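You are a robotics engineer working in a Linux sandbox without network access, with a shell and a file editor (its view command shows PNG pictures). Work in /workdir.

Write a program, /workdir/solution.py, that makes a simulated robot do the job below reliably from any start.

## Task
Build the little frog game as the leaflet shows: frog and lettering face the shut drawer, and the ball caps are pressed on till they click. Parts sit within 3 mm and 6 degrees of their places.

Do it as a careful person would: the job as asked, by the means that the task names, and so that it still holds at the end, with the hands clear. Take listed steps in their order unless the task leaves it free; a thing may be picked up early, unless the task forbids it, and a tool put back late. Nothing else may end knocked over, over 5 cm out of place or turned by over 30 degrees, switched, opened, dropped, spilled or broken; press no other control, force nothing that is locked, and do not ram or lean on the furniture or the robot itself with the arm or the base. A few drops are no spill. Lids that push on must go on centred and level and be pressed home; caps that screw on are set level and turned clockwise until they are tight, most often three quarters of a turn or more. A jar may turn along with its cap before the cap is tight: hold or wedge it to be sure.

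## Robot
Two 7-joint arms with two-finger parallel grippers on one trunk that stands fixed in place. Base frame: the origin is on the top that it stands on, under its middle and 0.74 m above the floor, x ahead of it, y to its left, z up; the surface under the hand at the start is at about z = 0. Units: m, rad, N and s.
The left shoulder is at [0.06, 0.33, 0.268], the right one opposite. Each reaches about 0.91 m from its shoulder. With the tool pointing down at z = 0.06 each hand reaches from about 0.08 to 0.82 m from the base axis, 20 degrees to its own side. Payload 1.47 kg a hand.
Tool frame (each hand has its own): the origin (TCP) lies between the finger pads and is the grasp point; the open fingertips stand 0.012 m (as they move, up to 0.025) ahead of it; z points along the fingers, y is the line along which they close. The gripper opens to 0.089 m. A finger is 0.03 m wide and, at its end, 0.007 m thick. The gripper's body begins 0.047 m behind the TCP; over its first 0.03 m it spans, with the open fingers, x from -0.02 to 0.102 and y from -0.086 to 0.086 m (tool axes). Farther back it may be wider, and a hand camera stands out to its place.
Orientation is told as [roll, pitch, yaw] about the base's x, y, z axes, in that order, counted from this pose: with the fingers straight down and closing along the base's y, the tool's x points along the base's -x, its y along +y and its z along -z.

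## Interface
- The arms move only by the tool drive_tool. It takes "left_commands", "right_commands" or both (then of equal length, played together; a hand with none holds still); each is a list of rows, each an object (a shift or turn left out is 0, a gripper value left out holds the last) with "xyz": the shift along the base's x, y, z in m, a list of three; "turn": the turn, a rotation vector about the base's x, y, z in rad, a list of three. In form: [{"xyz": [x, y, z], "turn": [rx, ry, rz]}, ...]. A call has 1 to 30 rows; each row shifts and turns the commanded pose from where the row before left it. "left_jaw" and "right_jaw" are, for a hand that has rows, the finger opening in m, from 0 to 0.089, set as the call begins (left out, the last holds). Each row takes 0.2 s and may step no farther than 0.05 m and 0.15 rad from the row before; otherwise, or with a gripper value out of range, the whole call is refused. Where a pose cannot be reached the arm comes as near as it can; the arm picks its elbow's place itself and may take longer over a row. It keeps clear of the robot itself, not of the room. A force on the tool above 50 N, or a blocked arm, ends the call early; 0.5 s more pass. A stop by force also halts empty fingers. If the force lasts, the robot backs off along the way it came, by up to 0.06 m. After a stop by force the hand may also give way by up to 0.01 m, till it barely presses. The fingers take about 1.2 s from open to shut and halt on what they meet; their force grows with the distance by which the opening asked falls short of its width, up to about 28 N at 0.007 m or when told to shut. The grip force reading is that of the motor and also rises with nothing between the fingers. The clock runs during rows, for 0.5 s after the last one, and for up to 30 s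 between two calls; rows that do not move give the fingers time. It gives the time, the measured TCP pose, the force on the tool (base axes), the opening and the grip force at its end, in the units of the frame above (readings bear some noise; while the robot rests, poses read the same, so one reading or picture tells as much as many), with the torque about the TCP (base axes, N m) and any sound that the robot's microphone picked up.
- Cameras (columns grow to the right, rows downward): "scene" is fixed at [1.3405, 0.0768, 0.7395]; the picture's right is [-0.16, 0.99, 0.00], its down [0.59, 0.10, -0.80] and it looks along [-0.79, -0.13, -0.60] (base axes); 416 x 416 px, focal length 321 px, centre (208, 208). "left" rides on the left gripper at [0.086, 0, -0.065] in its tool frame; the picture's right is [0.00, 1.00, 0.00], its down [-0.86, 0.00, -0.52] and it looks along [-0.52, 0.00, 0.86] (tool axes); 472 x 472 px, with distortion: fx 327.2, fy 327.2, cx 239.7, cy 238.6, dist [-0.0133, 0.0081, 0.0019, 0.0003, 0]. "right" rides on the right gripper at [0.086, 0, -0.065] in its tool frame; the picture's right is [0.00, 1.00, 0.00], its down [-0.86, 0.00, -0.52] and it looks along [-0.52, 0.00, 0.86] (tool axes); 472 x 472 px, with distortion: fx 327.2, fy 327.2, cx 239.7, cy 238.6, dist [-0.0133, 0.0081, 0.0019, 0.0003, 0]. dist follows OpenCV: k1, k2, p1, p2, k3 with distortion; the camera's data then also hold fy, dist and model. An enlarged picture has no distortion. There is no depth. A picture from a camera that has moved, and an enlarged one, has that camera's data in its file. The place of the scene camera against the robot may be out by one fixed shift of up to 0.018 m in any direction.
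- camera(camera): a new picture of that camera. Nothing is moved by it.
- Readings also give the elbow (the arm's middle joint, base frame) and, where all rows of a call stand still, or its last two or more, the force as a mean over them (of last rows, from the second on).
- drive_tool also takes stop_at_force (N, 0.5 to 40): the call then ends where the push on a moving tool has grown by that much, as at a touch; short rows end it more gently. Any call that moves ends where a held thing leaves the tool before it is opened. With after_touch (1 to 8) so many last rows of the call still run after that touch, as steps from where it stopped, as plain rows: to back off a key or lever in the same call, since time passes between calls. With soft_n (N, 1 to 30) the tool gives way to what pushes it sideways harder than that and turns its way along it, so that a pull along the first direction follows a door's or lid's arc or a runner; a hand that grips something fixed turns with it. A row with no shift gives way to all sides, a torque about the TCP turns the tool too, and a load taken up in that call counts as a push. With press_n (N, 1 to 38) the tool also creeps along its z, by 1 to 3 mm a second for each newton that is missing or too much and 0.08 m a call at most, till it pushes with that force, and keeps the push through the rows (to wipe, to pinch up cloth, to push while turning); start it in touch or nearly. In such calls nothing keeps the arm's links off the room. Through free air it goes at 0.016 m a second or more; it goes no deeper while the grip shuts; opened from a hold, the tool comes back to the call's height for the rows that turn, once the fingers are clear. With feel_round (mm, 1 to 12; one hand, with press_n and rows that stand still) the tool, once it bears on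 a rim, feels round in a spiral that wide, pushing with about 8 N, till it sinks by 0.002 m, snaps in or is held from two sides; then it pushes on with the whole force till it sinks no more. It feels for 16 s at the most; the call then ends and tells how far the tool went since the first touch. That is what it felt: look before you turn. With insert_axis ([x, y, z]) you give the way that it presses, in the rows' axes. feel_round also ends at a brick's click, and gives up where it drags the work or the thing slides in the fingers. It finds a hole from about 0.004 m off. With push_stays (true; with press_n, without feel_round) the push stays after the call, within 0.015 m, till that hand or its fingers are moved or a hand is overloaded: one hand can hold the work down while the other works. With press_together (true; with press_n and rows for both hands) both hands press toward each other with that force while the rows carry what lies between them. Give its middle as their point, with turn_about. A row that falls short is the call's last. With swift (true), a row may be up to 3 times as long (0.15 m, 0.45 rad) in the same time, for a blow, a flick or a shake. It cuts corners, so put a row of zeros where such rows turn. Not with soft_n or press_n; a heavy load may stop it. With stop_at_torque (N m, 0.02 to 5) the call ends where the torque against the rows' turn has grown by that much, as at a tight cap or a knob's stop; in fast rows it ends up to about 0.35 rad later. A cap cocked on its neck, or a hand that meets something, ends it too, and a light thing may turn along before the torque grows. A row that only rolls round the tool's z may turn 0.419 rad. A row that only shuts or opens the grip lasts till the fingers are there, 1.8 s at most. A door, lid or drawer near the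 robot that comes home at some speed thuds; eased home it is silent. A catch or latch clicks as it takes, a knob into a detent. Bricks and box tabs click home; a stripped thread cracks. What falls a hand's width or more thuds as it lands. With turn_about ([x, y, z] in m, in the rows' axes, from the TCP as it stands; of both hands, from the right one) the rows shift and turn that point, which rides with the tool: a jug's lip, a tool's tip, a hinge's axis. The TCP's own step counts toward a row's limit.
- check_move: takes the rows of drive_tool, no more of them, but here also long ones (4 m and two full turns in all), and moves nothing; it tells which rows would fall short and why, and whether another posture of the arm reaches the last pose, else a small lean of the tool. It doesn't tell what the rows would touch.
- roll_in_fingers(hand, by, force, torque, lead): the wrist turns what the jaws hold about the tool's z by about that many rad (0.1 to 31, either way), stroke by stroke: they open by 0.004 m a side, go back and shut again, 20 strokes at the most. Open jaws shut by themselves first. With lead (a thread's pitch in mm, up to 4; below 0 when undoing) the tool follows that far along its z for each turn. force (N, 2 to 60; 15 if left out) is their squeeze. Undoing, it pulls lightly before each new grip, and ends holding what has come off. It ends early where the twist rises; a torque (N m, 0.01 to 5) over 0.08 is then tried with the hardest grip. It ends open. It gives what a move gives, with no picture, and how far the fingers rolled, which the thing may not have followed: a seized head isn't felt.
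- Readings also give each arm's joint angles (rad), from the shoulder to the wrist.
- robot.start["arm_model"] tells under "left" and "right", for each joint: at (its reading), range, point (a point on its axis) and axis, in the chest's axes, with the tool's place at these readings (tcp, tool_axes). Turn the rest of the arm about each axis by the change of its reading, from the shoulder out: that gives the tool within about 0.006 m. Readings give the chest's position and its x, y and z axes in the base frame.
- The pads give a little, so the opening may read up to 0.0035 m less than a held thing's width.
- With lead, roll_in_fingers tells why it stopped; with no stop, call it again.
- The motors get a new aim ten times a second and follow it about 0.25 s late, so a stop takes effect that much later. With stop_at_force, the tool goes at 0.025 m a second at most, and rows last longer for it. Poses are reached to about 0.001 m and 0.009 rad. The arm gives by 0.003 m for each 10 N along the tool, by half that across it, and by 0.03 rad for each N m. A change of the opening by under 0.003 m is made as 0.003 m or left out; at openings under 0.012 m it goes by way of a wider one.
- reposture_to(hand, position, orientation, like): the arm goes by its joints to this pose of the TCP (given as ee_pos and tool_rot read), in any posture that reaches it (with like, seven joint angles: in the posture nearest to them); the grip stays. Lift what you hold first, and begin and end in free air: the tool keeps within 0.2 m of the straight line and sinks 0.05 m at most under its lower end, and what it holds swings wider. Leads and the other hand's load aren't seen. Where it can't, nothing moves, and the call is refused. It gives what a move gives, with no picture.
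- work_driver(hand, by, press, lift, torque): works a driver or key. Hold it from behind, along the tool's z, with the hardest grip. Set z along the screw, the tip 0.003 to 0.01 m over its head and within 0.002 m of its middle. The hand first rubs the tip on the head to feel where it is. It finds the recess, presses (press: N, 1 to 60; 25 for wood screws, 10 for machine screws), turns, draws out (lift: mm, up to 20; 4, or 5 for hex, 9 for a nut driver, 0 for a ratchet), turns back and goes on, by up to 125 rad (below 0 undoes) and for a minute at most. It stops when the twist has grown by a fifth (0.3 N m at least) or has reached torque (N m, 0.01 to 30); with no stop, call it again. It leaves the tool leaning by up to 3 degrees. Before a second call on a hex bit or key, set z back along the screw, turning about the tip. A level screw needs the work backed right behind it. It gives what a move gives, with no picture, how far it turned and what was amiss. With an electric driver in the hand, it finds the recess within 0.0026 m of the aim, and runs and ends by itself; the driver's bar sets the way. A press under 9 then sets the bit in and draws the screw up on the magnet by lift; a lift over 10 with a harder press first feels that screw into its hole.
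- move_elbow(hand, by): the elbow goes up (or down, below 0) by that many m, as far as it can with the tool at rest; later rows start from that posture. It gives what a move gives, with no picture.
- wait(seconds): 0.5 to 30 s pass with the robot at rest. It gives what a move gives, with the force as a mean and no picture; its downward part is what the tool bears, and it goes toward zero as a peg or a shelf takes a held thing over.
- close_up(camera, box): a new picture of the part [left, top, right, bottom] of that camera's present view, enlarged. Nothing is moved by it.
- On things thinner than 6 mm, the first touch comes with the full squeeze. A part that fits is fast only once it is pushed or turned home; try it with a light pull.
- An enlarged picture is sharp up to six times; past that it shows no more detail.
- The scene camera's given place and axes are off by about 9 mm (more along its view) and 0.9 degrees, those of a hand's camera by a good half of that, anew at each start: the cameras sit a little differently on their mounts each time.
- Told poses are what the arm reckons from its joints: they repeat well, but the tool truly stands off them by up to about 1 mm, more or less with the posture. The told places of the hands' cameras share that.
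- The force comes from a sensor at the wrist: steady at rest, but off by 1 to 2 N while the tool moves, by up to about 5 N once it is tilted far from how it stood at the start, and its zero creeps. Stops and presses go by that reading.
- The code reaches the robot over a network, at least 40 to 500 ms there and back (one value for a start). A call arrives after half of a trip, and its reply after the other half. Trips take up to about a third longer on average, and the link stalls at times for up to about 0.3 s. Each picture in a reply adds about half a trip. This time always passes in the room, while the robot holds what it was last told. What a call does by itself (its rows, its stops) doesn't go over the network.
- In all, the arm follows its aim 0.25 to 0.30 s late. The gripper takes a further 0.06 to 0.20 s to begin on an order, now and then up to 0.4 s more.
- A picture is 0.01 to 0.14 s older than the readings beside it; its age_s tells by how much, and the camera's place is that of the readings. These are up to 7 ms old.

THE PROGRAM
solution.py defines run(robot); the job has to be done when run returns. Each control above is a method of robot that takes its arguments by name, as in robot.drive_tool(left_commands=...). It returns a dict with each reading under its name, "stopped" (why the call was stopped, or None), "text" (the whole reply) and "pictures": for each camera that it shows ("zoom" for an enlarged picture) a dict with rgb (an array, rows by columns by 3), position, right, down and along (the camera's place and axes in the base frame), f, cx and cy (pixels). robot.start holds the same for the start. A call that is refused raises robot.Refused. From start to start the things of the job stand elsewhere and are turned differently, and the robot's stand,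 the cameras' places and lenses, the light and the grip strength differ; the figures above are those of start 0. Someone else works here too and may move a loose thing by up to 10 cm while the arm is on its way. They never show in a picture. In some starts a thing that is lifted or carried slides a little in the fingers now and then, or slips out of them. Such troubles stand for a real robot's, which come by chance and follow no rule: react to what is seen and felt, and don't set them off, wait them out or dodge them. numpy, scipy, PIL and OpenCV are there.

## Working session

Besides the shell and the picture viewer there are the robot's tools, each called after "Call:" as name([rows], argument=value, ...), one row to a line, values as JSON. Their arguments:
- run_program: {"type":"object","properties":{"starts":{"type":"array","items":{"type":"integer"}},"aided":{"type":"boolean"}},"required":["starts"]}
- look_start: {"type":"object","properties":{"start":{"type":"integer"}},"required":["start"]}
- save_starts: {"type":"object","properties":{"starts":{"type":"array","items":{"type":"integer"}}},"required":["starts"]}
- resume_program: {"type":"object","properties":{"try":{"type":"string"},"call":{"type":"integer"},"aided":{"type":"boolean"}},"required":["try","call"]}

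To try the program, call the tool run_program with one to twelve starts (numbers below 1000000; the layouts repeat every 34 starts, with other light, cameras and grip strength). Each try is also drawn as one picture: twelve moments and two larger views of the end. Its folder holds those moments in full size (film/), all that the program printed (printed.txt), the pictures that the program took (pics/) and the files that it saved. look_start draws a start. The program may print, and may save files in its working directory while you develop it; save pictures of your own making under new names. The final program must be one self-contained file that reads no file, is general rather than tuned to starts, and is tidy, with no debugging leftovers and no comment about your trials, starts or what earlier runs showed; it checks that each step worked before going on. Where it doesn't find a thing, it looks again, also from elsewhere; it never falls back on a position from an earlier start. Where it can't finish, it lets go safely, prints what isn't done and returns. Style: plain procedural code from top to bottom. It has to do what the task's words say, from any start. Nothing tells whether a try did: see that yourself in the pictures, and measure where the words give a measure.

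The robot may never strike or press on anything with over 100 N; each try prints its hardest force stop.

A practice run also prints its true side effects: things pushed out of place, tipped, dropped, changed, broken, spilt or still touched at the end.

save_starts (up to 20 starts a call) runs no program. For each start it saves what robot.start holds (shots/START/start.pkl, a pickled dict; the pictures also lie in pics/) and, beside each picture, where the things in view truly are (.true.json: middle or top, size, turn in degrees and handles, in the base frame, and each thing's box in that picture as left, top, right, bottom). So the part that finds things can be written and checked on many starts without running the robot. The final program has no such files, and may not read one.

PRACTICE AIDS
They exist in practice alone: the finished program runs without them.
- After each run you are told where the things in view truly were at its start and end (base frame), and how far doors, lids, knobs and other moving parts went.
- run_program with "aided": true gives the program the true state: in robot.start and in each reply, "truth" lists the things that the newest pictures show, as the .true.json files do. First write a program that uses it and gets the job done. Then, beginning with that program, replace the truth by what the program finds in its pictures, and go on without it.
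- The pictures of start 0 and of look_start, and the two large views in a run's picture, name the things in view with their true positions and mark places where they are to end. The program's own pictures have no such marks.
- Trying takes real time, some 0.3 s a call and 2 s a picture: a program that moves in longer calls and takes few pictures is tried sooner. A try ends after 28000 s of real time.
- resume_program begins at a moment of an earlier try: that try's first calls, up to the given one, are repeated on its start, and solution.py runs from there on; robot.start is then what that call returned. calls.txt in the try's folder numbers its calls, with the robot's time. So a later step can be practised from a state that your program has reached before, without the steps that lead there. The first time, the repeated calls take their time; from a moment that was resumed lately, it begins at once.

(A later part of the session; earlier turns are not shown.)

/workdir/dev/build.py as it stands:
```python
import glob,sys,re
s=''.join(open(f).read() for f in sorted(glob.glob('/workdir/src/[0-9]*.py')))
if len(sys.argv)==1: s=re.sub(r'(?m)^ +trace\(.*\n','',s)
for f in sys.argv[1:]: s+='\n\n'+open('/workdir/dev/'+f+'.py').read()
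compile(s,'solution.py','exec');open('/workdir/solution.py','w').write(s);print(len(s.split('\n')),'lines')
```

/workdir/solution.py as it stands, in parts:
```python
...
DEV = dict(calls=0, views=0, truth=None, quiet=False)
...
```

Call:
run_program(starts=[525,515,600,601,602,603,604,605,606,607,608,609], aided=true)

```text
start 525: the program ran to its end; ended at 64 s after 26 calls; force stops 0; side effects: none; picture: runs/054_start525/film.png
truly, at the start (base frame, m): game case middle [0.441, -0.035, 0.089], turned -149.0 degrees; back board middle [0.138, 0.074, 0.07], turned 135.0 degrees; side board middle [0.173, 0.11, 0.053], turned 135.0 degrees; side board middle [0.209, 0.145, 0.053], turned 135.0 degrees; frog middle [0.49, -0.276, 0.033], turned 141.0 degrees; mill post middle [0.368, 0.163, 0.03], turned 135.0 degrees; bridge middle [0.283, 0.247, 0.033], turned -135.0 degrees; mill post middle [0.332, 0.198, 0.03], turned 135.0 degrees; bridge middle [0.23, 0.301, 0.033], turned -135.0 degrees; mill wheel middle [0.756, -0.472, 0.015], turned 31.0 degrees; score drawer middle [0.692, -0.205, 0.019], turned 135.0 degrees; ball cap middle [0.821, -0.311, 0.013], turned -13.0 degrees; ball cap middle [0.567, -0.385, 0.013], turned -67.0 degrees; leaflet middle [0.376, -0.54, 0.133], turned 131.0 degrees
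truly, at the end (base frame, m): game case middle [0.441, -0.035, 0.089], turned -149.0 degrees; back board middle [0.138, 0.074, 0.07], turned 135.0 degrees; side board middle [0.173, 0.11, 0.053], turned 135.0 degrees; side board middle [0.209, 0.145, 0.053], turned 135.0 degrees; frog middle [0.49, -0.276, 0.033], turned 141.0 degrees; mill post middle [0.368, 0.163, 0.03], turned 135.0 degrees; bridge middle [0.283, 0.247, 0.033], turned -135.0 degrees; mill post middle [0.332, 0.198, 0.03], turned 135.0 degrees; bridge middle [0.23, 0.301, 0.033], turned -135.0 degrees; mill wheel middle [0.756, -0.472, 0.015], turned 31.0 degrees; score drawer middle [0.692, -0.205, 0.019], turned 135.0 degrees; ball cap middle [0.821, -0.311, 0.013], turned -13.0 degrees; ball cap middle [0.567, -0.385, 0.013], turned -67.0 degrees
calls 26 True ['case 1.4 mm 0.0 deg', 'cap 2 7.6 mm -177.4 deg']

start 515: the program ran to its end; ended at 88 s after 32 calls; force stops 0; side effects: none; picture: runs/054_start515/film.png
truly, at the start (base frame, m): game case middle [0.442, -0.063, 0.089], turned 130.0 degrees; back board middle [0.138, 0.074, 0.07], turned 135.0 degrees; side board middle [0.173, 0.11, 0.053], turned 135.0 degrees; side board middle [0.209, 0.145, 0.053], turned 135.0 degrees; frog middle [0.348, -0.223, 0.033], turned 28.0 degrees; mill post middle [0.368, 0.163, 0.03], turned 135.0 degrees; bridge middle [0.283, 0.247, 0.033], turned -135.0 degrees; mill post middle [0.332, 0.198, 0.03], turned 135.0 degrees; bridge middle [0.23, 0.301, 0.033], turned -135.0 degrees; mill wheel middle [0.654, -0.03, 0.015], turned -122.0 degrees; score drawer middle [0.636, -0.275, 0.019], turned -32.0 degrees; ball cap middle [0.716, -0.439, 0.013], turned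 -31.0 degrees; ball cap middle [0.822, -0.333, 0.013], turned -93.0 degrees; leaflet middle [0.472, -0.532, 0.133], turned 130.0 degrees
truly, at the end (base frame, m): game case middle [0.442, -0.063, 0.089], turned 130.0 degrees; back board middle [0.138, 0.074, 0.07], turned 135.0 degrees; side board middle [0.173, 0.11, 0.053], turned 135.0 degrees; side board middle [0.209, 0.145, 0.053], turned 135.0 degrees; frog middle [0.348, -0.223, 0.033], turned 28.0 degrees; mill post middle [0.368, 0.163, 0.03], turned 135.0 degrees; bridge middle [0.283, 0.247, 0.033], turned -135.0 degrees; mill post middle [0.332, 0.198, 0.03], turned 135.0 degrees; bridge middle [0.23, 0.301, 0.033], turned -135.0 degrees; mill wheel middle [0.654, -0.03, 0.015], turned -122.0 degrees; score drawer middle [0.636, -0.275, 0.019], turned -32.0 degrees; ball cap middle [0.716, -0.439, 0.013], turned -31.0 degrees; ball cap middle [0.822, -0.333, 0.013], turned -93.0 degrees
calls 32 True ['case 2.3 mm -0.4 deg', 'cap 2 8.6 mm 172.8 deg']

start 600: the program ran to its end; ended at 59 s after 27 calls; force stops 0; side effects: none; picture: runs/054_start600/film.png
truly, at the start (base frame, m): game case middle [0.408, -0.129, 0.089], turned -150.0 degrees; back board middle [0.138, 0.004, 0.07], turned 135.0 degrees; side board middle [0.173, 0.039, 0.053], turned 135.0 degrees; side board middle [0.209, 0.074, 0.053], turned 135.0 degrees; frog middle [0.528, -0.408, 0.033], turned 176.0 degrees; mill post middle [0.368, 0.092, 0.03], turned 135.0 degrees; bridge middle [0.283, 0.177, 0.033], turned -135.0 degrees; mill post middle [0.332, 0.127, 0.03], turned 135.0 degrees; bridge middle [0.23, 0.23, 0.033], turned -135.0 degrees; mill wheel middle [0.622, -0.066,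 0.015], turned 28.0 degrees; score drawer middle [0.724, -0.295, 0.019], turned 143.0 degrees; ball cap middle [0.624, -0.529, 0.013], turned 131.0 degrees; ball cap middle [0.636, -0.464, 0.013], turned 73.0 degrees; leaflet middle [0.395, -0.536, 0.133], turned 135.0 degrees
truly, at the end (base frame, m): game case middle [0.408, -0.129, 0.089], turned -150.0 degrees; back board middle [0.138, 0.004, 0.07], turned 135.0 degrees; side board middle [0.173, 0.039, 0.053], turned 135.0 degrees; side board middle [0.209, 0.074, 0.053], turned 135.0 degrees; frog middle [0.528, -0.408, 0.033], turned 176.0 degrees; mill post middle [0.368, 0.092, 0.03], turned 135.0 degrees; bridge middle [0.283, 0.177, 0.033], turned -135.0 degrees; mill post middle [0.332, 0.127, 0.03], turned 135.0 degrees; bridge middle [0.23, 0.23, 0.033], turned -135.0 degrees; mill wheel middle [0.622, -0.066, 0.015], turned 28.0 degrees; score drawer middle [0.724, -0.295, 0.019], turned 143.0 degrees; ball cap middle [0.624, -0.529, 0.013], turned 131.0 degrees; ball cap middle [0.636, -0.464, 0.013], turned 73.0 degrees
calls 27 True ['case 1.3 mm -0.1 deg']

start 601: the program ran to its end; ended at 60 s after 26 calls; force stops 0; side effects: none; picture: runs/054_start601/film.png
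truly, at the start (base frame, m): game case middle [0.446, -0.055, 0.089], turned -117.0 degrees; back board middle [0.138, 0.074, 0.07], turned 135.0 degrees; side board middle [0.173, 0.11, 0.053], turned 135.0 degrees; side board middle [0.209, 0.145, 0.053], turned 135.0 degrees; frog middle [0.724, -0.494, 0.033], turned -92.0 degrees; mill post middle [0.368, 0.163, 0.03], turned 135.0 degrees; bridge middle [0.283, 0.247, 0.033], turned -135.0 degrees; mill post middle [0.332, 0.198, 0.03], turned 135.0 degrees; bridge middle [0.23, 0.301, 0.033], turned -135.0 degrees; mill wheel middle [0.594, -0.391, 0.015], turned 157.0 degrees; score drawer middle [0.696, -0.209, 0.019], turned 135.0 degrees; ball cap middle [0.546, -0.322, 0.013], turned 50.0 degrees; ball cap middle [0.747, -0.386, 0.013], turned -8.0 degrees; leaflet middle [0.377, -0.498, 0.133], turned 124.0 degrees
truly, at the end (base frame, m): game case middle [0.446, -0.055, 0.089], turned -117.0 degrees; back board middle [0.138, 0.074, 0.07], turned 135.0 degrees; side board middle [0.173, 0.11, 0.053], turned 135.0 degrees; side board middle [0.209, 0.145, 0.053], turned 135.0 degrees; frog middle [0.724, -0.494, 0.033], turned -92.0 degrees; mill post middle [0.368, 0.163, 0.03], turned 135.0 degrees; bridge middle [0.283, 0.247, 0.033], turned -135.0 degrees; mill post middle [0.332, 0.198, 0.03], turned 135.0 degrees; bridge middle [0.23, 0.301, 0.033], turned -135.0 degrees; mill wheel middle [0.594, -0.391, 0.015], turned 157.0 degrees; score drawer middle [0.696, -0.209, 0.019], turned 135.0 degrees; ball cap middle [0.546, -0.322, 0.013], turned 50.0 degrees; ball cap middle [0.747, -0.386, 0.013], turned -8.0 degrees
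calls 26 True ['case 0.7 mm -0.0 deg']

start 602: the program ran to its end; ended at 57 s after 26 calls; force stops 0; side effects: none; picture: runs/054_start602/film.png
truly, at the start (base frame, m): game case middle [0.398, -0.127, 0.089], turned 123.0 degrees; back board middle [0.138, 0.004, 0.07], turned 135.0 degrees; side board middle [0.173, 0.039, 0.053], turned 135.0 degrees; side board middle [0.209, 0.074, 0.053], turned 135.0 degrees; frog middle [0.529, -0.359, 0.033], turned -2.0 degrees; mill post middle [0.368, 0.092, 0.03], turned 135.0 degrees; bridge middle [0.283, 0.177, 0.033], turned -135.0 degrees; mill post middle [0.332, 0.127, 0.03], turned 135.0 degrees; bridge middle [0.23, 0.23, 0.033], turned -135.0 degrees; mill wheel middle [0.273, -0.328, 0.015], turned 27.0 degrees; score drawer middle [0.685, -0.259, 0.019], turned -40.0 degrees; ball cap middle [0.596, -0.467, 0.013], turned -125.0 degrees; ball cap middle [0.694, -0.457, 0.013], turned 45.0 degrees; leaflet middle [0.457, -0.603, 0.133], turned 138.0 degrees
truly, at the end (base frame, m): game case middle [0.398, -0.127, 0.089], turned 123.0 degrees; back board middle [0.138, 0.004, 0.07], turned 135.0 degrees; side board middle [0.173, 0.039, 0.053], turned 135.0 degrees; side board middle [0.209, 0.074, 0.053], turned 135.0 degrees; frog middle [0.529, -0.359, 0.033], turned -2.0 degrees; mill post middle [0.368, 0.092, 0.03], turned 135.0 degrees; bridge middle [0.283, 0.177, 0.033], turned -135.0 degrees; mill post middle [0.332, 0.127, 0.03], turned 135.0 degrees; bridge middle [0.23, 0.23, 0.033], turned -135.0 degrees; mill wheel middle [0.273, -0.328, 0.015], turned 27.0 degrees; score drawer middle [0.685, -0.259, 0.019], turned -40.0 degrees; ball cap middle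 [0.596, -0.467, 0.013], turned -125.0 degrees; ball cap middle [0.694, -0.457, 0.013], turned 45.0 degrees
calls 26 True ['case 0.9 mm 0.2 deg']

start 603: the program ran to its end; ended at 57 s after 26 calls; force stops 0; side effects: none; picture: runs/054_start603/film.png
truly, at the start (base frame, m): game case middle [0.377, -0.131, 0.089], turned 140.0 degrees; back board middle [0.138, 0.004, 0.07], turned 135.0 degrees; side board middle [0.173, 0.039, 0.053], turned 135.0 degrees; side board middle [0.209, 0.074, 0.053], turned 135.0 degrees; frog middle [0.47, -0.319, 0.033], turned -27.0 degrees; mill post middle [0.368, 0.092, 0.03], turned 135.0 degrees; bridge middle [0.283, 0.177, 0.033], turned -135.0 degrees; mill post middle [0.332, 0.127, 0.03], turned 135.0 degrees; bridge middle [0.23, 0.23, 0.033], turned -135.0 degrees; mill wheel middle [0.621, -0.547, 0.015], turned 112.0 degrees; score drawer middle [0.71, -0.27, 0.019], turned 32.0 degrees; ball cap middle [0.503, -0.453, 0.013], turned -37.0 degrees; ball cap middle [0.52, -0.53, 0.013], turned -59.0 degrees; leaflet middle [0.352, -0.583, 0.133], turned 135.0 degrees
truly, at the end (base frame, m): game case middle [0.377, -0.131, 0.089], turned 140.0 degrees; back board middle [0.138, 0.004, 0.07], turned 135.0 degrees; side board middle [0.173, 0.039, 0.053], turned 135.0 degrees; side board middle [0.209, 0.074, 0.053], turned 135.0 degrees; frog middle [0.47, -0.319, 0.033], turned -27.0 degrees; mill post middle [0.368, 0.092, 0.03], turned 135.0 degrees; bridge middle [0.283, 0.177, 0.033], turned -135.0 degrees; mill post middle [0.332, 0.127, 0.03], turned 135.0 degrees; bridge middle [0.23, 0.23, 0.033], turned -135.0 degrees; mill wheel middle [0.621, -0.547, 0.015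], turned 112.0 degrees; score drawer middle [0.71, -0.27, 0.019], turned 32.0 degrees; ball cap middle [0.503, -0.453, 0.013], turned -37.0 degrees; ball cap middle [0.52, -0.53, 0.013], turned -59.0 degrees
calls 26 True ['case 0.8 mm 0.1 deg']

start 604: the program ran to its end; ended at 61 s after 28 calls; force stops 0; side effects: none; picture: runs/054_start604/film.png
truly, at the start (base frame, m): game case middle [0.45, -0.069, 0.089], turned 116.0 degrees; back board middle [0.138, 0.074, 0.07], turned 135.0 degrees; side board middle [0.173, 0.11, 0.053], turned 135.0 degrees; side board middle [0.209, 0.145, 0.053], turned 135.0 degrees; frog middle [0.659, -0.482, 0.033], turned 148.0 degrees; mill post middle [0.368, 0.163, 0.03], turned 135.0 degrees; bridge middle [0.283, 0.247, 0.033], turned -135.0 degrees; mill post middle [0.332, 0.198, 0.03], turned 135.0 degrees; bridge middle [0.23, 0.301, 0.033], turned -135.0 degrees; mill wheel middle [0.477, -0.332, 0.015], turned -74.0 degrees; score drawer middle [0.696, -0.236, 0.019], turned 138.0 degrees; ball cap middle [0.836, -0.316, 0.013], turned 8.0 degrees; ball cap middle [0.346, -0.264, 0.013], turned -71.0 degrees; leaflet middle [0.415, -0.527, 0.133], turned 136.0 degrees
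truly, at the end (base frame, m): game case middle [0.45, -0.069, 0.089], turned 116.0 degrees; back board middle [0.138, 0.074, 0.07], turned 135.0 degrees; side board middle [0.173, 0.11, 0.053], turned 135.0 degrees; side board middle [0.209, 0.145, 0.053], turned 135.0 degrees; frog middle [0.659, -0.482, 0.033], turned 148.0 degrees; mill post middle [0.368, 0.163, 0.03], turned 135.0 degrees; bridge middle [0.283, 0.247, 0.033], turned -135.0 degrees; mill post middle [0.332, 0.198, 0.03], turned 135.0 degrees; bridge middle [0.23, 0.301, 0.033], turned -135.0 degrees; mill wheel middle [0.477, -0.332, 0.015], turned -74.0 degrees; score drawer middle [0.696, -0.236, 0.019], turned 138.0 degrees; ball cap middle [0.836, -0.316, 0.013], turned 8.0 degrees; ball cap middle [0.346, -0.264, 0.013], turned -71.0 degrees
calls 28 True ['case 1.1 mm 0.1 deg', 'cap 2 5.4 mm 179.5 deg']

start 605: the program ran to its end; ended at 69 s after 26 calls; force stops 0; side effects: none; picture: runs/054_start605/film.png
truly, at the start (base frame, m): game case middle [0.478, -0.027, 0.089], turned 42.0 degrees; back board middle [0.138, 0.074, 0.07], turned 135.0 degrees; side board middle [0.173, 0.11, 0.053], turned 135.0 degrees; side board middle [0.209, 0.145, 0.053], turned 135.0 degrees; frog middle [0.346, -0.283, 0.033], turned -70.0 degrees; mill post middle [0.368, 0.163, 0.03], turned 135.0 degrees; bridge middle [0.283, 0.247, 0.033], turned -135.0 degrees; mill post middle [0.332, 0.198, 0.03], turned 135.0 degrees; bridge middle [0.23, 0.301, 0.033], turned -135.0 degrees; mill wheel middle [0.641, -0.516, 0.015], turned -174.0 degrees; score drawer middle [0.723, -0.223, 0.019], turned 137.0 degrees; ball cap middle [0.663, -0.402, 0.013], turned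 129.0 degrees; ball cap middle [0.487, -0.379, 0.013], turned 84.0 degrees; leaflet middle [0.354, -0.521, 0.133], turned 133.0 degrees
truly, at the end (base frame, m): game case middle [0.478, -0.027, 0.089], turned 42.0 degrees; back board middle [0.138, 0.074, 0.07], turned 135.0 degrees; side board middle [0.173, 0.11, 0.053], turned 135.0 degrees; side board middle [0.209, 0.145, 0.053], turned 135.0 degrees; frog middle [0.346, -0.283, 0.033], turned -70.0 degrees; mill post middle [0.368, 0.163, 0.03], turned 135.0 degrees; bridge middle [0.283, 0.247, 0.033], turned -135.0 degrees; mill post middle [0.332, 0.198, 0.03], turned 135.0 degrees; bridge middle [0.23, 0.301, 0.033], turned -135.0 degrees; mill wheel middle [0.641, -0.516, 0.015], turned -174.0 degrees; score drawer middle [0.723, -0.223, 0.019], turned 137.0 degrees; ball cap middle [0.663, -0.402, 0.013], turned 129.0 degrees; ball cap middle [0.487, -0.379, 0.013], turned 84.0 degrees
calls 26 True ['case 1.4 mm 0.0 deg']

start 606: the program ran to its end; ended at 67 s after 29 calls; force stops 0; side effects: none; picture: runs/054_start606/film.png
truly, at the start (base frame, m): game case middle [0.47, -0.102, 0.089], turned 72.0 degrees; back board middle [0.138, 0.004, 0.07], turned 135.0 degrees; side board middle [0.173, 0.039, 0.053], turned 135.0 degrees; side board middle [0.209, 0.074, 0.053], turned 135.0 degrees; frog middle [0.362, -0.303, 0.033], turned -124.0 degrees; mill post middle [0.368, 0.092, 0.03], turned 135.0 degrees; bridge middle [0.283, 0.177, 0.033], turned -135.0 degrees; mill post middle [0.332, 0.127, 0.03], turned 135.0 degrees; bridge middle [0.23, 0.23, 0.033], turned -135.0 degrees; mill wheel middle [0.648, -0.546, 0.015], turned -135.0 degrees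; score drawer middle [0.716, -0.273, 0.019], turned 44.0 degrees; ball cap middle [0.572, -0.522, 0.013], turned 77.0 degrees; ball cap middle [0.756, -0.46, 0.013], turned 139.0 degrees; leaflet middle [0.378, -0.581, 0.133], turned 135.0 degrees
truly, at the end (base frame, m): game case middle [0.47, -0.102, 0.089], turned 72.0 degrees; back board middle [0.138, 0.004, 0.07], turned 135.0 degrees; side board middle [0.173, 0.039, 0.053], turned 135.0 degrees; side board middle [0.209, 0.074, 0.053], turned 135.0 degrees; frog middle [0.362, -0.303, 0.033], turned -124.0 degrees; mill post middle [0.368, 0.092, 0.03], turned 135.0 degrees; bridge middle [0.283, 0.177, 0.033], turned -135.0 degrees; mill post middle [0.332, 0.127, 0.03], turned 135.0 degrees; bridge middle [0.23, 0.23, 0.033], turned -135.0 degrees; mill wheel middle [0.648, -0.546, 0.015], turned -135.0 degrees; score drawer middle [0.716, -0.273, 0.019], turned 44.0 degrees; ball cap middle [0.572, -0.522, 0.013], turned 77.0 degrees; ball cap middle [0.756, -0.46, 0.013], turned 139.0 degrees
calls 29 True ['case 1.7 mm 0.2 deg']

start 607: the program ran to its end; ended at 60 s after 26 calls; force stops 0; side effects: none; picture: runs/054_start607/film.png
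truly, at the start (base frame, m): game case middle [0.509, -0.073, 0.089], turned 118.0 degrees; back board middle [0.173, 0.039, 0.07], turned 135.0 degrees; side board middle [0.209, 0.074, 0.053], turned 135.0 degrees; side board middle [0.244, 0.11, 0.053], turned 135.0 degrees; frog middle [0.47, -0.307, 0.033], turned 8.0 degrees; mill post middle [0.403, 0.127, 0.03], turned 135.0 degrees; bridge middle [0.318, 0.212, 0.033], turned -135.0 degrees; mill post middle [0.368, 0.163, 0.03], turned 135.0 degrees; bridge middle [0.265, 0.265, 0.033], turned -135.0 degrees; mill wheel middle [0.614, -0.448, 0.015], turned -10.0 degrees; score drawer middle [0.711, -0.289, 0.019], turned -54.0 degrees; ball cap middle [0.723, -0.509, 0.013], turned 96.0 degrees; ball cap middle [0.525, -0.357, 0.013], turned 65.0 degrees; leaflet middle [0.432, -0.537, 0.133], turned 128.0 degrees
truly, at the end (base frame, m): game case middle [0.509, -0.073, 0.089], turned 118.0 degrees; back board middle [0.173, 0.039, 0.07], turned 135.0 degrees; side board middle [0.209, 0.074, 0.053], turned 135.0 degrees; side board middle [0.244, 0.11, 0.053], turned 135.0 degrees; frog middle [0.47, -0.307, 0.033], turned 8.0 degrees; mill post middle [0.403, 0.127, 0.03], turned 135.0 degrees; bridge middle [0.318, 0.212, 0.033], turned -135.0 degrees; mill post middle [0.368, 0.163, 0.03], turned 135.0 degrees; bridge middle [0.265, 0.265, 0.033], turned -135.0 degrees; mill wheel middle [0.614, -0.448, 0.015], turned -10.0 degrees; score drawer middle [0.711, -0.289, 0.019], turned -54.0 degrees; ball cap middle [0.723, -0.509, 0.013], turned 96.0 degrees; ball cap middle [0.525, -0.357, 0.013], turned 65.0 degrees
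calls 26 True ['case 1.1 mm -0.0 deg']

start 608: the program ran to its end; ended at 57 s after 27 calls; force stops 0; side effects: none; picture: runs/054_start608/film.png
truly, at the start (base frame, m): game case middle [0.445, -0.088, 0.089], turned -150.0 degrees; back board middle [0.103, 0.039, 0.07], turned 135.0 degrees; side board middle [0.138, 0.074, 0.053], turned 135.0 degrees; side board middle [0.173, 0.11, 0.053], turned 135.0 degrees; frog middle [0.423, -0.347, 0.033], turned 135.0 degrees; mill post middle [0.332, 0.127, 0.03], turned 135.0 degrees; bridge middle [0.247, 0.212, 0.033], turned -135.0 degrees; mill post middle [0.297, 0.163, 0.03], turned 135.0 degrees; bridge middle [0.194, 0.265, 0.033], turned -135.0 degrees; mill wheel middle [0.519, -0.406, 0.015], turned 35.0 degrees; score drawer middle [0.669, -0.294, 0.019], turned 131.0 degrees; ball cap middle [0.652, -0.535, 0.013], turned -145.0 degrees; ball cap middle [0.572, -0.527, 0.013], turned -156.0 degrees; leaflet middle [0.391, -0.574, 0.133], turned 131.0 degrees
truly, at the end (base frame, m): game case middle [0.445, -0.088, 0.089], turned -150.0 degrees; back board middle [0.103, 0.039, 0.07], turned 135.0 degrees; side board middle [0.138, 0.074, 0.053], turned 135.0 degrees; side board middle [0.173, 0.11, 0.053], turned 135.0 degrees; frog middle [0.423, -0.347, 0.033], turned 135.0 degrees; mill post middle [0.332, 0.127, 0.03], turned 135.0 degrees; bridge middle [0.247, 0.212, 0.033], turned -135.0 degrees; mill post middle [0.297, 0.163, 0.03], turned 135.0 degrees; bridge middle [0.194, 0.265, 0.033], turned -135.0 degrees; mill wheel middle [0.519, -0.406, 0.015], turned 35.0 degrees; score drawer middle [0.669, -0.294, 0.019], turned 131.0 degrees; ball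 cap middle [0.652, -0.535, 0.013], turned -145.0 degrees; ball cap middle [0.572, -0.527, 0.013], turned -156.0 degrees
calls 27 True ['case 0.9 mm -0.1 deg']

start 609: the program ran to its end; ended at 65 s after 27 calls; force stops 0; side effects: none; picture: runs/054_start609/film.png
truly, at the start (base frame, m): game case middle [0.417, -0.086, 0.089], turned 149.0 degrees; back board middle [0.138, 0.074, 0.07], turned 135.0 degrees; side board middle [0.173, 0.11, 0.053], turned 135.0 degrees; side board middle [0.209, 0.145, 0.053], turned 135.0 degrees; frog middle [0.484, -0.398, 0.033], turned -22.0 degrees; mill post middle [0.368, 0.163, 0.03], turned 135.0 degrees; bridge middle [0.283, 0.247, 0.033], turned -135.0 degrees; mill post middle [0.332, 0.198, 0.03], turned 135.0 degrees; bridge middle [0.23, 0.301, 0.033], turned -135.0 degrees; mill wheel middle [0.676, -0.481, 0.015], turned -121.0 degrees; score drawer middle [0.745, -0.288, 0.019], turned -138.0 degrees; ball cap middle [0.63, -0.387, 0.013], turned -177.0 degrees; ball cap middle [0.587, -0.183, 0.013], turned -76.0 degrees; leaflet middle [0.378, -0.549, 0.133], turned 135.0 degrees
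truly, at the end (base frame, m): game case middle [0.417, -0.086, 0.089], turned 149.0 degrees; back board middle [0.138, 0.074, 0.07], turned 135.0 degrees; side board middle [0.173, 0.11, 0.053], turned 135.0 degrees; side board middle [0.209, 0.145, 0.053], turned 135.0 degrees; frog middle [0.484, -0.398, 0.033], turned -22.0 degrees; mill post middle [0.368, 0.163, 0.03], turned 135.0 degrees; bridge middle [0.283, 0.247, 0.033], turned -135.0 degrees; mill post middle [0.332, 0.198, 0.03], turned 135.0 degrees; bridge middle [0.23, 0.301, 0.033], turned -135.0 degrees; mill wheel middle [0.676, -0.481, 0.015], turned -121.0 degrees; score drawer middle [0.745, -0.288, 0.019], turned -138.0 degrees; ball cap middle [0.63, -0.387, 0.013], turned -177.0 degrees; ball cap middle [0.587, -0.183, 0.013], turned -76.0 degrees
calls 27 True ['case 1.8 mm 0.2 deg']
```

```bash
cd /workdir && python dev/build.py && python -m py_compile solution.py && grep -c "trace\|pickle\|truth\|DEV" solution.py; rm -rf backup/src_v6; cp -r src backup/src_v6; cp solution.py backup/solution_v6.py
```

```text
2330 lines
0
```

Call:
run_program(starts=[536,537,538,539,540,541,542,543,544,545,546,547])

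```text
start 536: the program ran to its end; ended at 872 s after 331 calls; force stops 0; side effects: none; picture: runs/055_start536/film.png
truly, at the start (base frame, m): game case middle [0.45, -0.069, 0.089], turned 116.0 degrees; back board middle [0.138, 0.074, 0.07], turned 135.0 degrees; side board middle [0.173, 0.11, 0.053], turned 135.0 degrees; side board middle [0.209, 0.145, 0.053], turned 135.0 degrees; frog middle [0.659, -0.482, 0.033], turned 148.0 degrees; mill post middle [0.368, 0.163, 0.03], turned 135.0 degrees; bridge middle [0.283, 0.247, 0.033], turned -135.0 degrees; mill post middle [0.332, 0.198, 0.03], turned 135.0 degrees; bridge middle [0.23, 0.301, 0.033], turned -135.0 degrees; mill wheel middle [0.477, -0.332, 0.015], turned -74.0 degrees; score drawer middle [0.696, -0.236, 0.019], turned 138.0 degrees; ball cap middle [0.836, -0.316, 0.013], turned 8.0 degrees; ball cap middle [0.346, -0.264, 0.013], turned -71.0 degrees; leaflet middle [0.415, -0.527, 0.133], turned 136.0 degrees
truly, at the end (base frame, m): game case middle [0.402, -0.121, 0.089], turned 140.0 degrees; back board middle [0.339, -0.197, 0.124], turned 140.0 degrees; side board middle [0.485, -0.191, 0.107], turned -130.0 degrees; side board middle [0.318, -0.051, 0.107], turned -130.0 degrees; frog middle [0.402, -0.121, 0.091], turned 140.0 degrees; mill post middle [0.463, -0.089, 0.072], turned 140.0 degrees; bridge middle [0.453, -0.166, 0.075], turned -40.0 degrees; mill post middle [0.423, -0.056, 0.072], turned 140.0 degrees; bridge middle [0.348, -0.079, 0.075], turned -40.0 degrees; mill wheel middle [0.444, -0.072, 0.088], turned -40.0 degrees; score drawer middle [0.42, -0.099, 0.027], turned 140.0 degrees; ball cap middle [0.253, -0.128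, 0.186], turned 159.0 degrees; ball cap middle [0.422, -0.269, 0.186], turned -59.0 degrees
The game is built.

start 537: the program ran to its end; ended at 865 s after 319 calls; force stops 0; side effects: none; picture: runs/055_start537/film.png
truly, at the start (base frame, m): game case middle [0.478, -0.027, 0.089], turned 42.0 degrees; back board middle [0.138, 0.074, 0.07], turned 135.0 degrees; side board middle [0.173, 0.11, 0.053], turned 135.0 degrees; side board middle [0.209, 0.145, 0.053], turned 135.0 degrees; frog middle [0.346, -0.283, 0.033], turned -70.0 degrees; mill post middle [0.368, 0.163, 0.03], turned 135.0 degrees; bridge middle [0.283, 0.247, 0.033], turned -135.0 degrees; mill post middle [0.332, 0.198, 0.03], turned 135.0 degrees; bridge middle [0.23, 0.301, 0.033], turned -135.0 degrees; mill wheel middle [0.641, -0.516, 0.015], turned -174.0 degrees; score drawer middle [0.723, -0.223, 0.019], turned 137.0 degrees; ball cap middle [0.663, -0.402, 0.013], turned 129.0 degrees; ball cap middle [0.487, -0.379, 0.013], turned 84.0 degrees; leaflet middle [0.354, -0.521, 0.133], turned 133.0 degrees
truly, at the end (base frame, m): game case middle [0.478, -0.027, 0.089], turned 42.0 degrees; back board middle [0.412, 0.047, 0.124], turned 42.0 degrees; side board middle [0.397, -0.1, 0.107], turned 132.0 degrees; side board middle [0.56, 0.046, 0.107], turned 132.0 degrees; frog middle [0.478, -0.028, 0.091], turned 42.0 degrees; mill post middle [0.502, -0.092, 0.072], turned 42.0 degrees; bridge middle [0.426, -0.071, 0.075], turned 42.0 degrees; mill post middle [0.541, -0.057, 0.072], turned -138.0 degrees; bridge middle [0.527, 0.02, 0.075], turned 42.0 degrees; mill wheel middle [0.522, -0.075, 0.088], turned 42.0 degrees; score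 drawer middle [0.499, -0.047, 0.027], turned 42.0 degrees; ball cap middle [0.493, 0.12, 0.186], turned 132.0 degrees; ball cap middle [0.33, -0.027, 0.186], turned -168.0 degrees
The game is built.

start 538: the program ran to its end; ended at 881 s after 308 calls; force stops 0; side effects: none; picture: runs/055_start538/film.png
truly, at the start (base frame, m): game case middle [0.47, -0.102, 0.089], turned 72.0 degrees; back board middle [0.138, 0.004, 0.07], turned 135.0 degrees; side board middle [0.173, 0.039, 0.053], turned 135.0 degrees; side board middle [0.209, 0.074, 0.053], turned 135.0 degrees; frog middle [0.362, -0.303, 0.033], turned -124.0 degrees; mill post middle [0.368, 0.092, 0.03], turned 135.0 degrees; bridge middle [0.283, 0.177, 0.033], turned -135.0 degrees; mill post middle [0.332, 0.127, 0.03], turned 135.0 degrees; bridge middle [0.23, 0.23, 0.033], turned -135.0 degrees; mill wheel middle [0.648, -0.546, 0.015], turned -135.0 degrees; score drawer middle [0.716, -0.273, 0.019], turned 44.0 degrees; ball cap middle [0.572, -0.522, 0.013], turned 77.0 degrees; ball cap middle [0.756, -0.46, 0.013], turned 139.0 degrees; leaflet middle [0.378, -0.581, 0.133], turned 135.0 degrees
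truly, at the end (base frame, m): game case middle [0.47, -0.102, 0.089], turned 72.0 degrees; back board middle [0.376, -0.071, 0.124], turned 72.0 degrees; side board middle [0.438, -0.205, 0.107], turned 162.0 degrees; side board middle [0.504, 0.003, 0.107], turned 162.0 degrees; frog middle [0.472, -0.101, 0.091], turned 72.0 degrees; mill post middle [0.523, -0.145, 0.072], turned -108.0 degrees; bridge middle [0.448, -0.165, 0.075], turned -108.0 degrees; mill post middle [0.54, -0.096, 0.072], turned -107.0 degrees; bridge middle [0.489, -0.036, 0.075], turned -108.0 degrees; mill wheel middle [0.531, -0.121, 0.088], turned 72.0 degrees; score drawer middle [0.498, -0.109, 0.027], turned 72.0 degrees; ball cap middle [0.341, -0.176, 0.186], turned -77.0 degrees; ball cap middle [0.408, 0.034, 0.186], turned 126.0 degrees
The game is built.

start 539: the program ran to its end; ended at 882 s after 322 calls; force stops 0; side effects: none; picture: runs/055_start539/film.png
truly, at the start (base frame, m): game case middle [0.509, -0.073, 0.089], turned 118.0 degrees; back board middle [0.173, 0.039, 0.07], turned 135.0 degrees; side board middle [0.209, 0.074, 0.053], turned 135.0 degrees; side board middle [0.244, 0.11, 0.053], turned 135.0 degrees; frog middle [0.471, -0.307, 0.033], turned 8.0 degrees; mill post middle [0.403, 0.127, 0.03], turned 135.0 degrees; bridge middle [0.318, 0.212, 0.033], turned -135.0 degrees; mill post middle [0.368, 0.163, 0.03], turned 135.0 degrees; bridge middle [0.265, 0.265, 0.033], turned -135.0 degrees; mill wheel middle [0.614, -0.448, 0.015], turned -10.0 degrees; score drawer middle [0.711, -0.289, 0.019], turned -54.0 degrees; ball cap middle [0.723, -0.509, 0.013], turned 96.0 degrees; ball cap middle [0.525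, -0.357, 0.013], turned 65.0 degrees; leaflet middle [0.432, -0.537, 0.133], turned 128.0 degrees
truly, at the end (base frame, m): game case middle [0.462, -0.109, 0.089], turned 75.0 degrees; back board middle [0.366, -0.083, 0.124], turned 75.0 degrees; side board middle [0.433, -0.214, 0.107], turned 165.0 degrees; side board middle [0.489, -0.003, 0.107], turned 165.0 degrees; frog middle [0.462, -0.109, 0.091], turned 75.0 degrees; mill post middle [0.517, -0.151, 0.072], turned 75.0 degrees; bridge middle [0.442, -0.174, 0.075], turned -105.0 degrees; mill post middle [0.53, -0.1, 0.072], turned -105.0 degrees; bridge middle [0.478, -0.042, 0.075], turned -105.0 degrees; mill wheel middle [0.524, -0.125, 0.088], turned -105.0 degrees; score drawer middle [0.489, -0.117, 0.027], turned 75.0 degrees; ball cap middle [0.336, -0.189, 0.186], turned -121.0 degrees; ball cap middle [0.394, 0.023, 0.186], turned 120.0 degrees
The game is built.

start 540: the program ran to its end; ended at 862 s after 314 calls; force stops 0; side effects: none; picture: runs/055_start540/film.png
truly, at the start (base frame, m): game case middle [0.445, -0.088, 0.089], turned -150.0 degrees; back board middle [0.103, 0.039, 0.07], turned 135.0 degrees; side board middle [0.138, 0.074, 0.053], turned 135.0 degrees; side board middle [0.173, 0.11, 0.053], turned 135.0 degrees; frog middle [0.423, -0.347, 0.033], turned 135.0 degrees; mill post middle [0.332, 0.127, 0.03], turned 135.0 degrees; bridge middle [0.247, 0.212, 0.033], turned -135.0 degrees; mill post middle [0.297, 0.163, 0.03], turned 135.0 degrees; bridge middle [0.194, 0.265, 0.033], turned -135.0 degrees; mill wheel middle [0.519, -0.406, 0.015], turned 35.0 degrees; score drawer middle [0.669, -0.294, 0.019], turned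 131.0 degrees; ball cap middle [0.652, -0.535, 0.013], turned -145.0 degrees; ball cap middle [0.572, -0.527, 0.013], turned -156.0 degrees; leaflet middle [0.391, -0.574, 0.133], turned 131.0 degrees
truly, at the end (base frame, m): game case middle [0.427, -0.121, 0.089], turned 154.0 degrees; back board middle [0.385, -0.21, 0.124], turned 154.0 degrees; side board middle [0.526, -0.168, 0.107], turned -116.0 degrees; side board middle [0.33, -0.073, 0.107], turned -116.0 degrees; frog middle [0.428, -0.12, 0.091], turned 154.0 degrees; mill post middle [0.479, -0.074, 0.072], turned -26.0 degrees; bridge middle [0.487, -0.151, 0.075], turned -25.0 degrees; mill post middle [0.431, -0.051, 0.072], turned 155.0 degrees; bridge middle [0.365, -0.093, 0.075], turned -26.0 degrees; mill wheel middle [0.455, -0.063, 0.088], turned 155.0 degrees; score drawer middle [0.44, -0.096, 0.027], turned 154.0 degrees; ball cap middle [0.285, -0.163, 0.186], turned 113.0 degrees; ball cap middle [0.483, -0.258, 0.186], turned -71.0 degrees
The game is built.

start 541: the program ran to its end; ended at 773 s after 285 calls; force stops 0; side effects: none; picture: runs/055_start541/film.png
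truly, at the start (base frame, m): game case middle [0.417, -0.086, 0.089], turned 149.0 degrees; back board middle [0.138, 0.074, 0.07], turned 135.0 degrees; side board middle [0.173, 0.11, 0.053], turned 135.0 degrees; side board middle [0.209, 0.145, 0.053], turned 135.0 degrees; frog middle [0.484, -0.398, 0.033], turned -22.0 degrees; mill post middle [0.368, 0.163, 0.03], turned 135.0 degrees; bridge middle [0.283, 0.247, 0.033], turned -135.0 degrees; mill post middle [0.332, 0.198, 0.03], turned 135.0 degrees; bridge middle [0.23, 0.301, 0.033], turned -135.0 degrees; mill wheel middle [0.676, -0.481, 0.015], turned -121.0 degrees; score drawer middle [0.745, -0.288, 0.019], turned -138.0 degrees; ball cap middle [0.63, -0.387, 0.013], turned -177.0 degrees; ball cap middle [0.587, -0.183, 0.013], turned -76.0 degrees; leaflet middle [0.378, -0.549, 0.133], turned 135.0 degrees
truly, at the end (base frame, m): game case middle [0.417, -0.086, 0.089], turned 149.0 degrees; back board middle [0.367, -0.171, 0.124], turned 149.0 degrees; side board middle [0.511, -0.141, 0.107], turned -121.0 degrees; side board middle [0.323, -0.029, 0.107], turned -121.0 degrees; frog middle [0.417, -0.084, 0.091], turned 149.0 degrees; mill post middle [0.472, -0.044, 0.072], turned 150.0 degrees; bridge middle [0.474, -0.122, 0.075], turned 149.0 degrees; mill post middle [0.427, -0.017, 0.072], turned 149.0 degrees; bridge middle [0.357, -0.052, 0.075], turned 149.0 degrees; mill wheel middle [0.45, -0.03, 0.088], turned -31.0 degrees; score drawer middle [0.432, -0.061, 0.027], turned 149.0 degrees; ball cap middle [0.46, -0.228, 0.186], turned -75.0 degrees; ball cap middle [0.271, -0.115, 0.186], turned 178.0 degrees
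The game is built.

start 542: the program ran to its end; ended at 856 s after 289 calls; force stops 0; side effects: none; picture: runs/055_start542/film.png
truly, at the start (base frame, m): game case middle [0.465, -0.05, 0.089], turned -48.0 degrees; back board middle [0.138, 0.074, 0.07], turned 135.0 degrees; side board middle [0.173, 0.11, 0.053], turned 135.0 degrees; side board middle [0.209, 0.145, 0.053], turned 135.0 degrees; frog middle [0.357, -0.185, 0.033], turned 135.0 degrees; mill post middle [0.368, 0.163, 0.03], turned 135.0 degrees; bridge middle [0.283, 0.247, 0.033], turned -135.0 degrees; mill post middle [0.332, 0.198, 0.03], turned 135.0 degrees; bridge middle [0.23, 0.301, 0.033], turned -135.0 degrees; mill wheel middle [0.581, -0.211, 0.015], turned -19.0 degrees; score drawer middle [0.796, -0.308, 0.019], turned -46.0 degrees; ball cap middle [0.4, -0.294, 0.013], turned 120.0 degrees; ball cap middle [0.495, -0.314, 0.013], turned -27.0 degrees; leaflet middle [0.412, -0.527, 0.133], turned 138.0 degrees
truly, at the end (base frame, m): game case middle [0.509, -0.04, 0.089], turned -61.0 degrees; back board middle [0.597, 0.007, 0.124], turned -61.0 degrees; side board middle [0.457, 0.055, 0.107], turned 29.0 degrees; side board middle [0.563, -0.136, 0.107], turned 29.0 degrees; frog middle [0.509, -0.041, 0.091], turned -61.0 degrees; mill post middle [0.44, -0.049, 0.072], turned 119.0 degrees; bridge middle [0.479, 0.02, 0.075], turned 119.0 degrees; mill post middle [0.465, -0.094, 0.072], turned 119.0 degrees; bridge middle [0.545, -0.099, 0.075], turned -61.0 degrees; mill wheel middle [0.454, -0.071, 0.088], turned 119.0 degrees; score drawer middle [0.484, -0.054, 0.027], turned -61.0 degrees; ball cap middle [0.543, 0.104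, 0.186], turned 149.0 degrees; ball cap middle [0.65, -0.088, 0.186], turned -76.0 degrees
The game is built.

start 543: the program ran to its end; ended at 1072 s after 356 calls; force stops 0; side effects: none; picture: runs/055_start543/film.png
truly, at the start (base frame, m): game case middle [0.419, -0.063, 0.089], turned -131.0 degrees; back board middle [0.138, 0.074, 0.07], turned 135.0 degrees; side board middle [0.173, 0.11, 0.053], turned 135.0 degrees; side board middle [0.209, 0.145, 0.053], turned 135.0 degrees; frog middle [0.487, -0.249, 0.033], turned 158.0 degrees; mill post middle [0.368, 0.163, 0.03], turned 135.0 degrees; bridge middle [0.283, 0.247, 0.033], turned -135.0 degrees; mill post middle [0.332, 0.198, 0.03], turned 135.0 degrees; bridge middle [0.23, 0.301, 0.033], turned -135.0 degrees; mill wheel middle [0.342, -0.248, 0.015], turned -66.0 degrees; score drawer middle [0.725, -0.224, 0.019], turned 137.0 degrees; ball cap middle [0.657, -0.425, 0.013], turned -51.0 degrees; ball cap middle [0.625, -0.368, 0.013], turned 65.0 degrees; leaflet middle [0.453, -0.531, 0.133], turned 133.0 degrees
truly, at the end (base frame, m): game case middle [0.409, -0.114, 0.089], turned 146.0 degrees; back board middle [0.354, -0.196, 0.124], turned 146.0 degrees; side board middle [0.501, -0.174, 0.107], turned -124.0 degrees; side board middle [0.319, -0.053, 0.107], turned -124.0 degrees; frog middle [0.41, -0.113, 0.091], turned 146.0 degrees; mill post middle [0.467, -0.075, 0.072], turned 147.0 degrees; bridge middle [0.464, -0.154, 0.075], turned -34.0 degrees; mill post middle [0.423, -0.046, 0.072], turned 147.0 degrees; bridge middle [0.352, -0.077, 0.075], turned -34.0 degrees; mill wheel middle [0.446, -0.061, 0.088], turned 146.0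 degrees; score drawer middle [0.425, -0.09, 0.027], turned 146.0 degrees; ball cap middle [0.445, -0.258, 0.186], turned -86.0 degrees; ball cap middle [0.262, -0.136, 0.186], turned 176.0 degrees
The game is built.

start 544: the program ran to its end; ended at 850 s after 304 calls; force stops 0; side effects: none; picture: runs/055_start544/film.png
truly, at the start (base frame, m): game case middle [0.416, -0.094, 0.089], turned 38.0 degrees; back board middle [0.138, 0.074, 0.07], turned 135.0 degrees; side board middle [0.173, 0.11, 0.053], turned 135.0 degrees; side board middle [0.209, 0.145, 0.053], turned 135.0 degrees; frog middle [0.601, -0.443, 0.033], turned 111.0 degrees; mill post middle [0.368, 0.163, 0.03], turned 135.0 degrees; bridge middle [0.283, 0.247, 0.033], turned -135.0 degrees; mill post middle [0.332, 0.198, 0.03], turned 135.0 degrees; bridge middle [0.23, 0.301, 0.033], turned -135.0 degrees; mill wheel middle [0.632, -0.012, 0.015], turned -143.0 degrees; score drawer middle [0.693, -0.201, 0.019], turned -140.0 degrees; ball cap middle [0.454, -0.32, 0.013], turned 39.0 degrees; ball cap middle [0.808, -0.357, 0.013], turned -92.0 degrees
truly, at the end (base frame, m): game case middle [0.416, -0.094, 0.089], turned 38.0 degrees; back board middle [0.355, -0.016, 0.124], turned 38.0 degrees; side board middle [0.331, -0.161, 0.107], turned 128.0 degrees; side board middle [0.502, -0.026, 0.107], turned 128.0 degrees; frog middle [0.417, -0.095, 0.091], turned 38.0 degrees; mill post middle [0.436, -0.161, 0.072], turned -142.0 degrees; bridge middle [0.361, -0.134, 0.075], turned -142.0 degrees; mill post middle [0.476, -0.128, 0.072], turned -142.0 degrees; bridge middle [0.469, -0.051, 0.075], turned -142.0 degrees; mill wheel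 middle [0.456, -0.145, 0.088], turned 38.0 degrees; score drawer middle [0.434, -0.116, 0.027], turned 38.0 degrees; ball cap middle [0.268, -0.083, 0.186], turned 116.0 degrees; ball cap middle [0.441, 0.052, 0.186], turned 143.0 degrees
The game is built.

start 545: the program ran to its end; ended at 835 s after 321 calls; force stops 0; side effects: none; picture: runs/055_start545/film.png
truly, at the start (base frame, m): game case middle [0.444, -0.063, 0.089], turned 51.0 degrees; back board middle [0.138, 0.074, 0.07], turned 135.0 degrees; side board middle [0.173, 0.11, 0.053], turned 135.0 degrees; side board middle [0.209, 0.145, 0.053], turned 135.0 degrees; frog middle [0.23, -0.122, 0.033], turned 142.0 degrees; mill post middle [0.368, 0.163, 0.03], turned 135.0 degrees; bridge middle [0.283, 0.247, 0.033], turned -135.0 degrees; mill post middle [0.332, 0.198, 0.03], turned 135.0 degrees; bridge middle [0.23, 0.301, 0.033], turned -135.0 degrees; mill wheel middle [0.416, -0.309, 0.015], turned 78.0 degrees; score drawer middle [0.768, -0.271, 0.019], turned 37.0 degrees; ball cap middle [0.618, -0.364, 0.013], turned 1.0 degrees; ball cap middle [0.513, -0.225, 0.013], turned 21.0 degrees; leaflet middle [0.37, -0.519, 0.133], turned 140.0 degrees
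truly, at the end (base frame, m): game case middle [0.444, -0.063, 0.089], turned 51.0 degrees; back board middle [0.366, -0.001, 0.124], turned 51.0 degrees; side board middle [0.376, -0.147, 0.107], turned 141.0 degrees; side board middle [0.511, 0.023, 0.107], turned 141.0 degrees; frog middle [0.444, -0.062, 0.091], turned 52.0 degrees; mill post middle [0.478, -0.122, 0.072], turned 52.0 degrees; bridge middle [0.4, -0.114, 0.075], turned -128.0 degrees; mill post middle [0.51, -0.082, 0.072], turned -128.0 degrees; bridge middle [0.484, -0.008, 0.075], turned 52.0 degrees; mill wheel middle [0.494, -0.102, 0.088], turned 51.0 degrees; score drawer middle [0.467, -0.079, 0.027], turned 51.0 degrees; ball cap middle [0.434, 0.086, 0.186], turned 153.0 degrees; ball cap middle [0.297, -0.086, 0.186], turned -160.0 degrees
The game is built.

start 546: the program ran to its end; ended at 776 s after 290 calls; force stops 0; side effects: none; picture: runs/055_start546/film.png
truly, at the start (base frame, m): game case middle [0.388, -0.096, 0.089], turned 50.0 degrees; back board middle [0.138, 0.074, 0.07], turned 135.0 degrees; side board middle [0.173, 0.11, 0.053], turned 135.0 degrees; side board middle [0.209, 0.145, 0.053], turned 135.0 degrees; frog middle [0.569, -0.401, 0.033], turned 25.0 degrees; mill post middle [0.368, 0.163, 0.03], turned 135.0 degrees; bridge middle [0.283, 0.247, 0.033], turned -135.0 degrees; mill post middle [0.332, 0.198, 0.03], turned 135.0 degrees; bridge middle [0.23, 0.301, 0.033], turned -135.0 degrees; mill wheel middle [0.613, 0.016, 0.015], turned 116.0 degrees; score drawer middle [0.689, -0.212, 0.019], turned 122.0 degrees; ball cap middle [0.733, -0.41, 0.013], turned 25.0 degrees; ball cap middle [0.49, -0.259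, 0.013], turned 148.0 degrees
truly, at the end (base frame, m): game case middle [0.388, -0.096, 0.089], turned 50.0 degrees; back board middle [0.312, -0.032, 0.124], turned 50.0 degrees; side board middle [0.318, -0.179, 0.107], turned 140.0 degrees; side board middle [0.458, -0.012, 0.107], turned 140.0 degrees; frog middle [0.389, -0.096, 0.091], turned 50.0 degrees; mill post middle [0.42, -0.156, 0.072], turned 50.0 degrees; bridge middle [0.343, -0.146, 0.075], turned 50.0 degrees; mill post middle [0.454, -0.117, 0.072], turned -130.0 degrees; bridge middle [0.43, -0.042, 0.075], turned -130.0 degrees; mill wheel middle [0.437, -0.137, 0.088], turned 50.0 degrees; score drawer middle [0.41, -0.113, 0.027], turned 50.0 degrees; ball cap middle [0.382, 0.053, 0.186], turned -29.0 degrees; ball cap middle [0.241, -0.116, 0.186], turned 159.0 degrees
The game is built.

start 547: the program ran to its end; ended at 932 s after 321 calls; force stops 0; side effects: none; picture: runs/055_start547/film.png
truly, at the start (base frame, m): game case middle [0.493, 0.005, 0.089], turned 130.0 degrees; back board middle [0.138, 0.074, 0.07], turned 135.0 degrees; side board middle [0.173, 0.11, 0.053], turned 135.0 degrees; side board middle [0.209, 0.145, 0.053], turned 135.0 degrees; frog middle [0.307, -0.091, 0.033], turned -71.0 degrees; mill post middle [0.368, 0.163, 0.03], turned 135.0 degrees; bridge middle [0.283, 0.247, 0.033], turned -135.0 degrees; mill post middle [0.332, 0.198, 0.03], turned 135.0 degrees; bridge middle [0.23, 0.301, 0.033], turned -135.0 degrees; mill wheel middle [0.604, -0.194, 0.015], turned 32.0 degrees; score drawer middle [0.784, -0.293, 0.019], turned 60.0 degrees; ball cap middle [0.397, -0.187, 0.013], turned -111.0 degrees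; ball cap middle [0.664, -0.473, 0.013], turned 129.0 degrees; leaflet middle [0.431, -0.464, 0.133], turned 138.0 degrees
truly, at the end (base frame, m): game case middle [0.489, -0.002, 0.089], turned 54.0 degrees; back board middle [0.41, 0.056, 0.124], turned 54.0 degrees; side board middle [0.426, -0.091, 0.107], turned 144.0 degrees; side board middle [0.553, 0.087, 0.107], turned 144.0 degrees; frog middle [0.49, -0.002, 0.091], turned 54.0 degrees; mill post middle [0.526, -0.06, 0.072], turned 54.0 degrees; bridge middle [0.448, -0.056, 0.075], turned -126.0 degrees; mill post middle [0.557, -0.018, 0.072], turned -126.0 degrees; bridge middle [0.528, 0.054, 0.075], turned 54.0 degrees; mill wheel middle [0.542, -0.04, 0.088], turned -126.0 degrees; score drawer middle [0.513, -0.018, 0.027], turned 54.0 degrees; ball cap middle [0.344, -0.033, 0.186], turned -171.0 degrees; ball cap middle [0.473, 0.146, 0.186], turned 144.0 degrees
The game is built.
```

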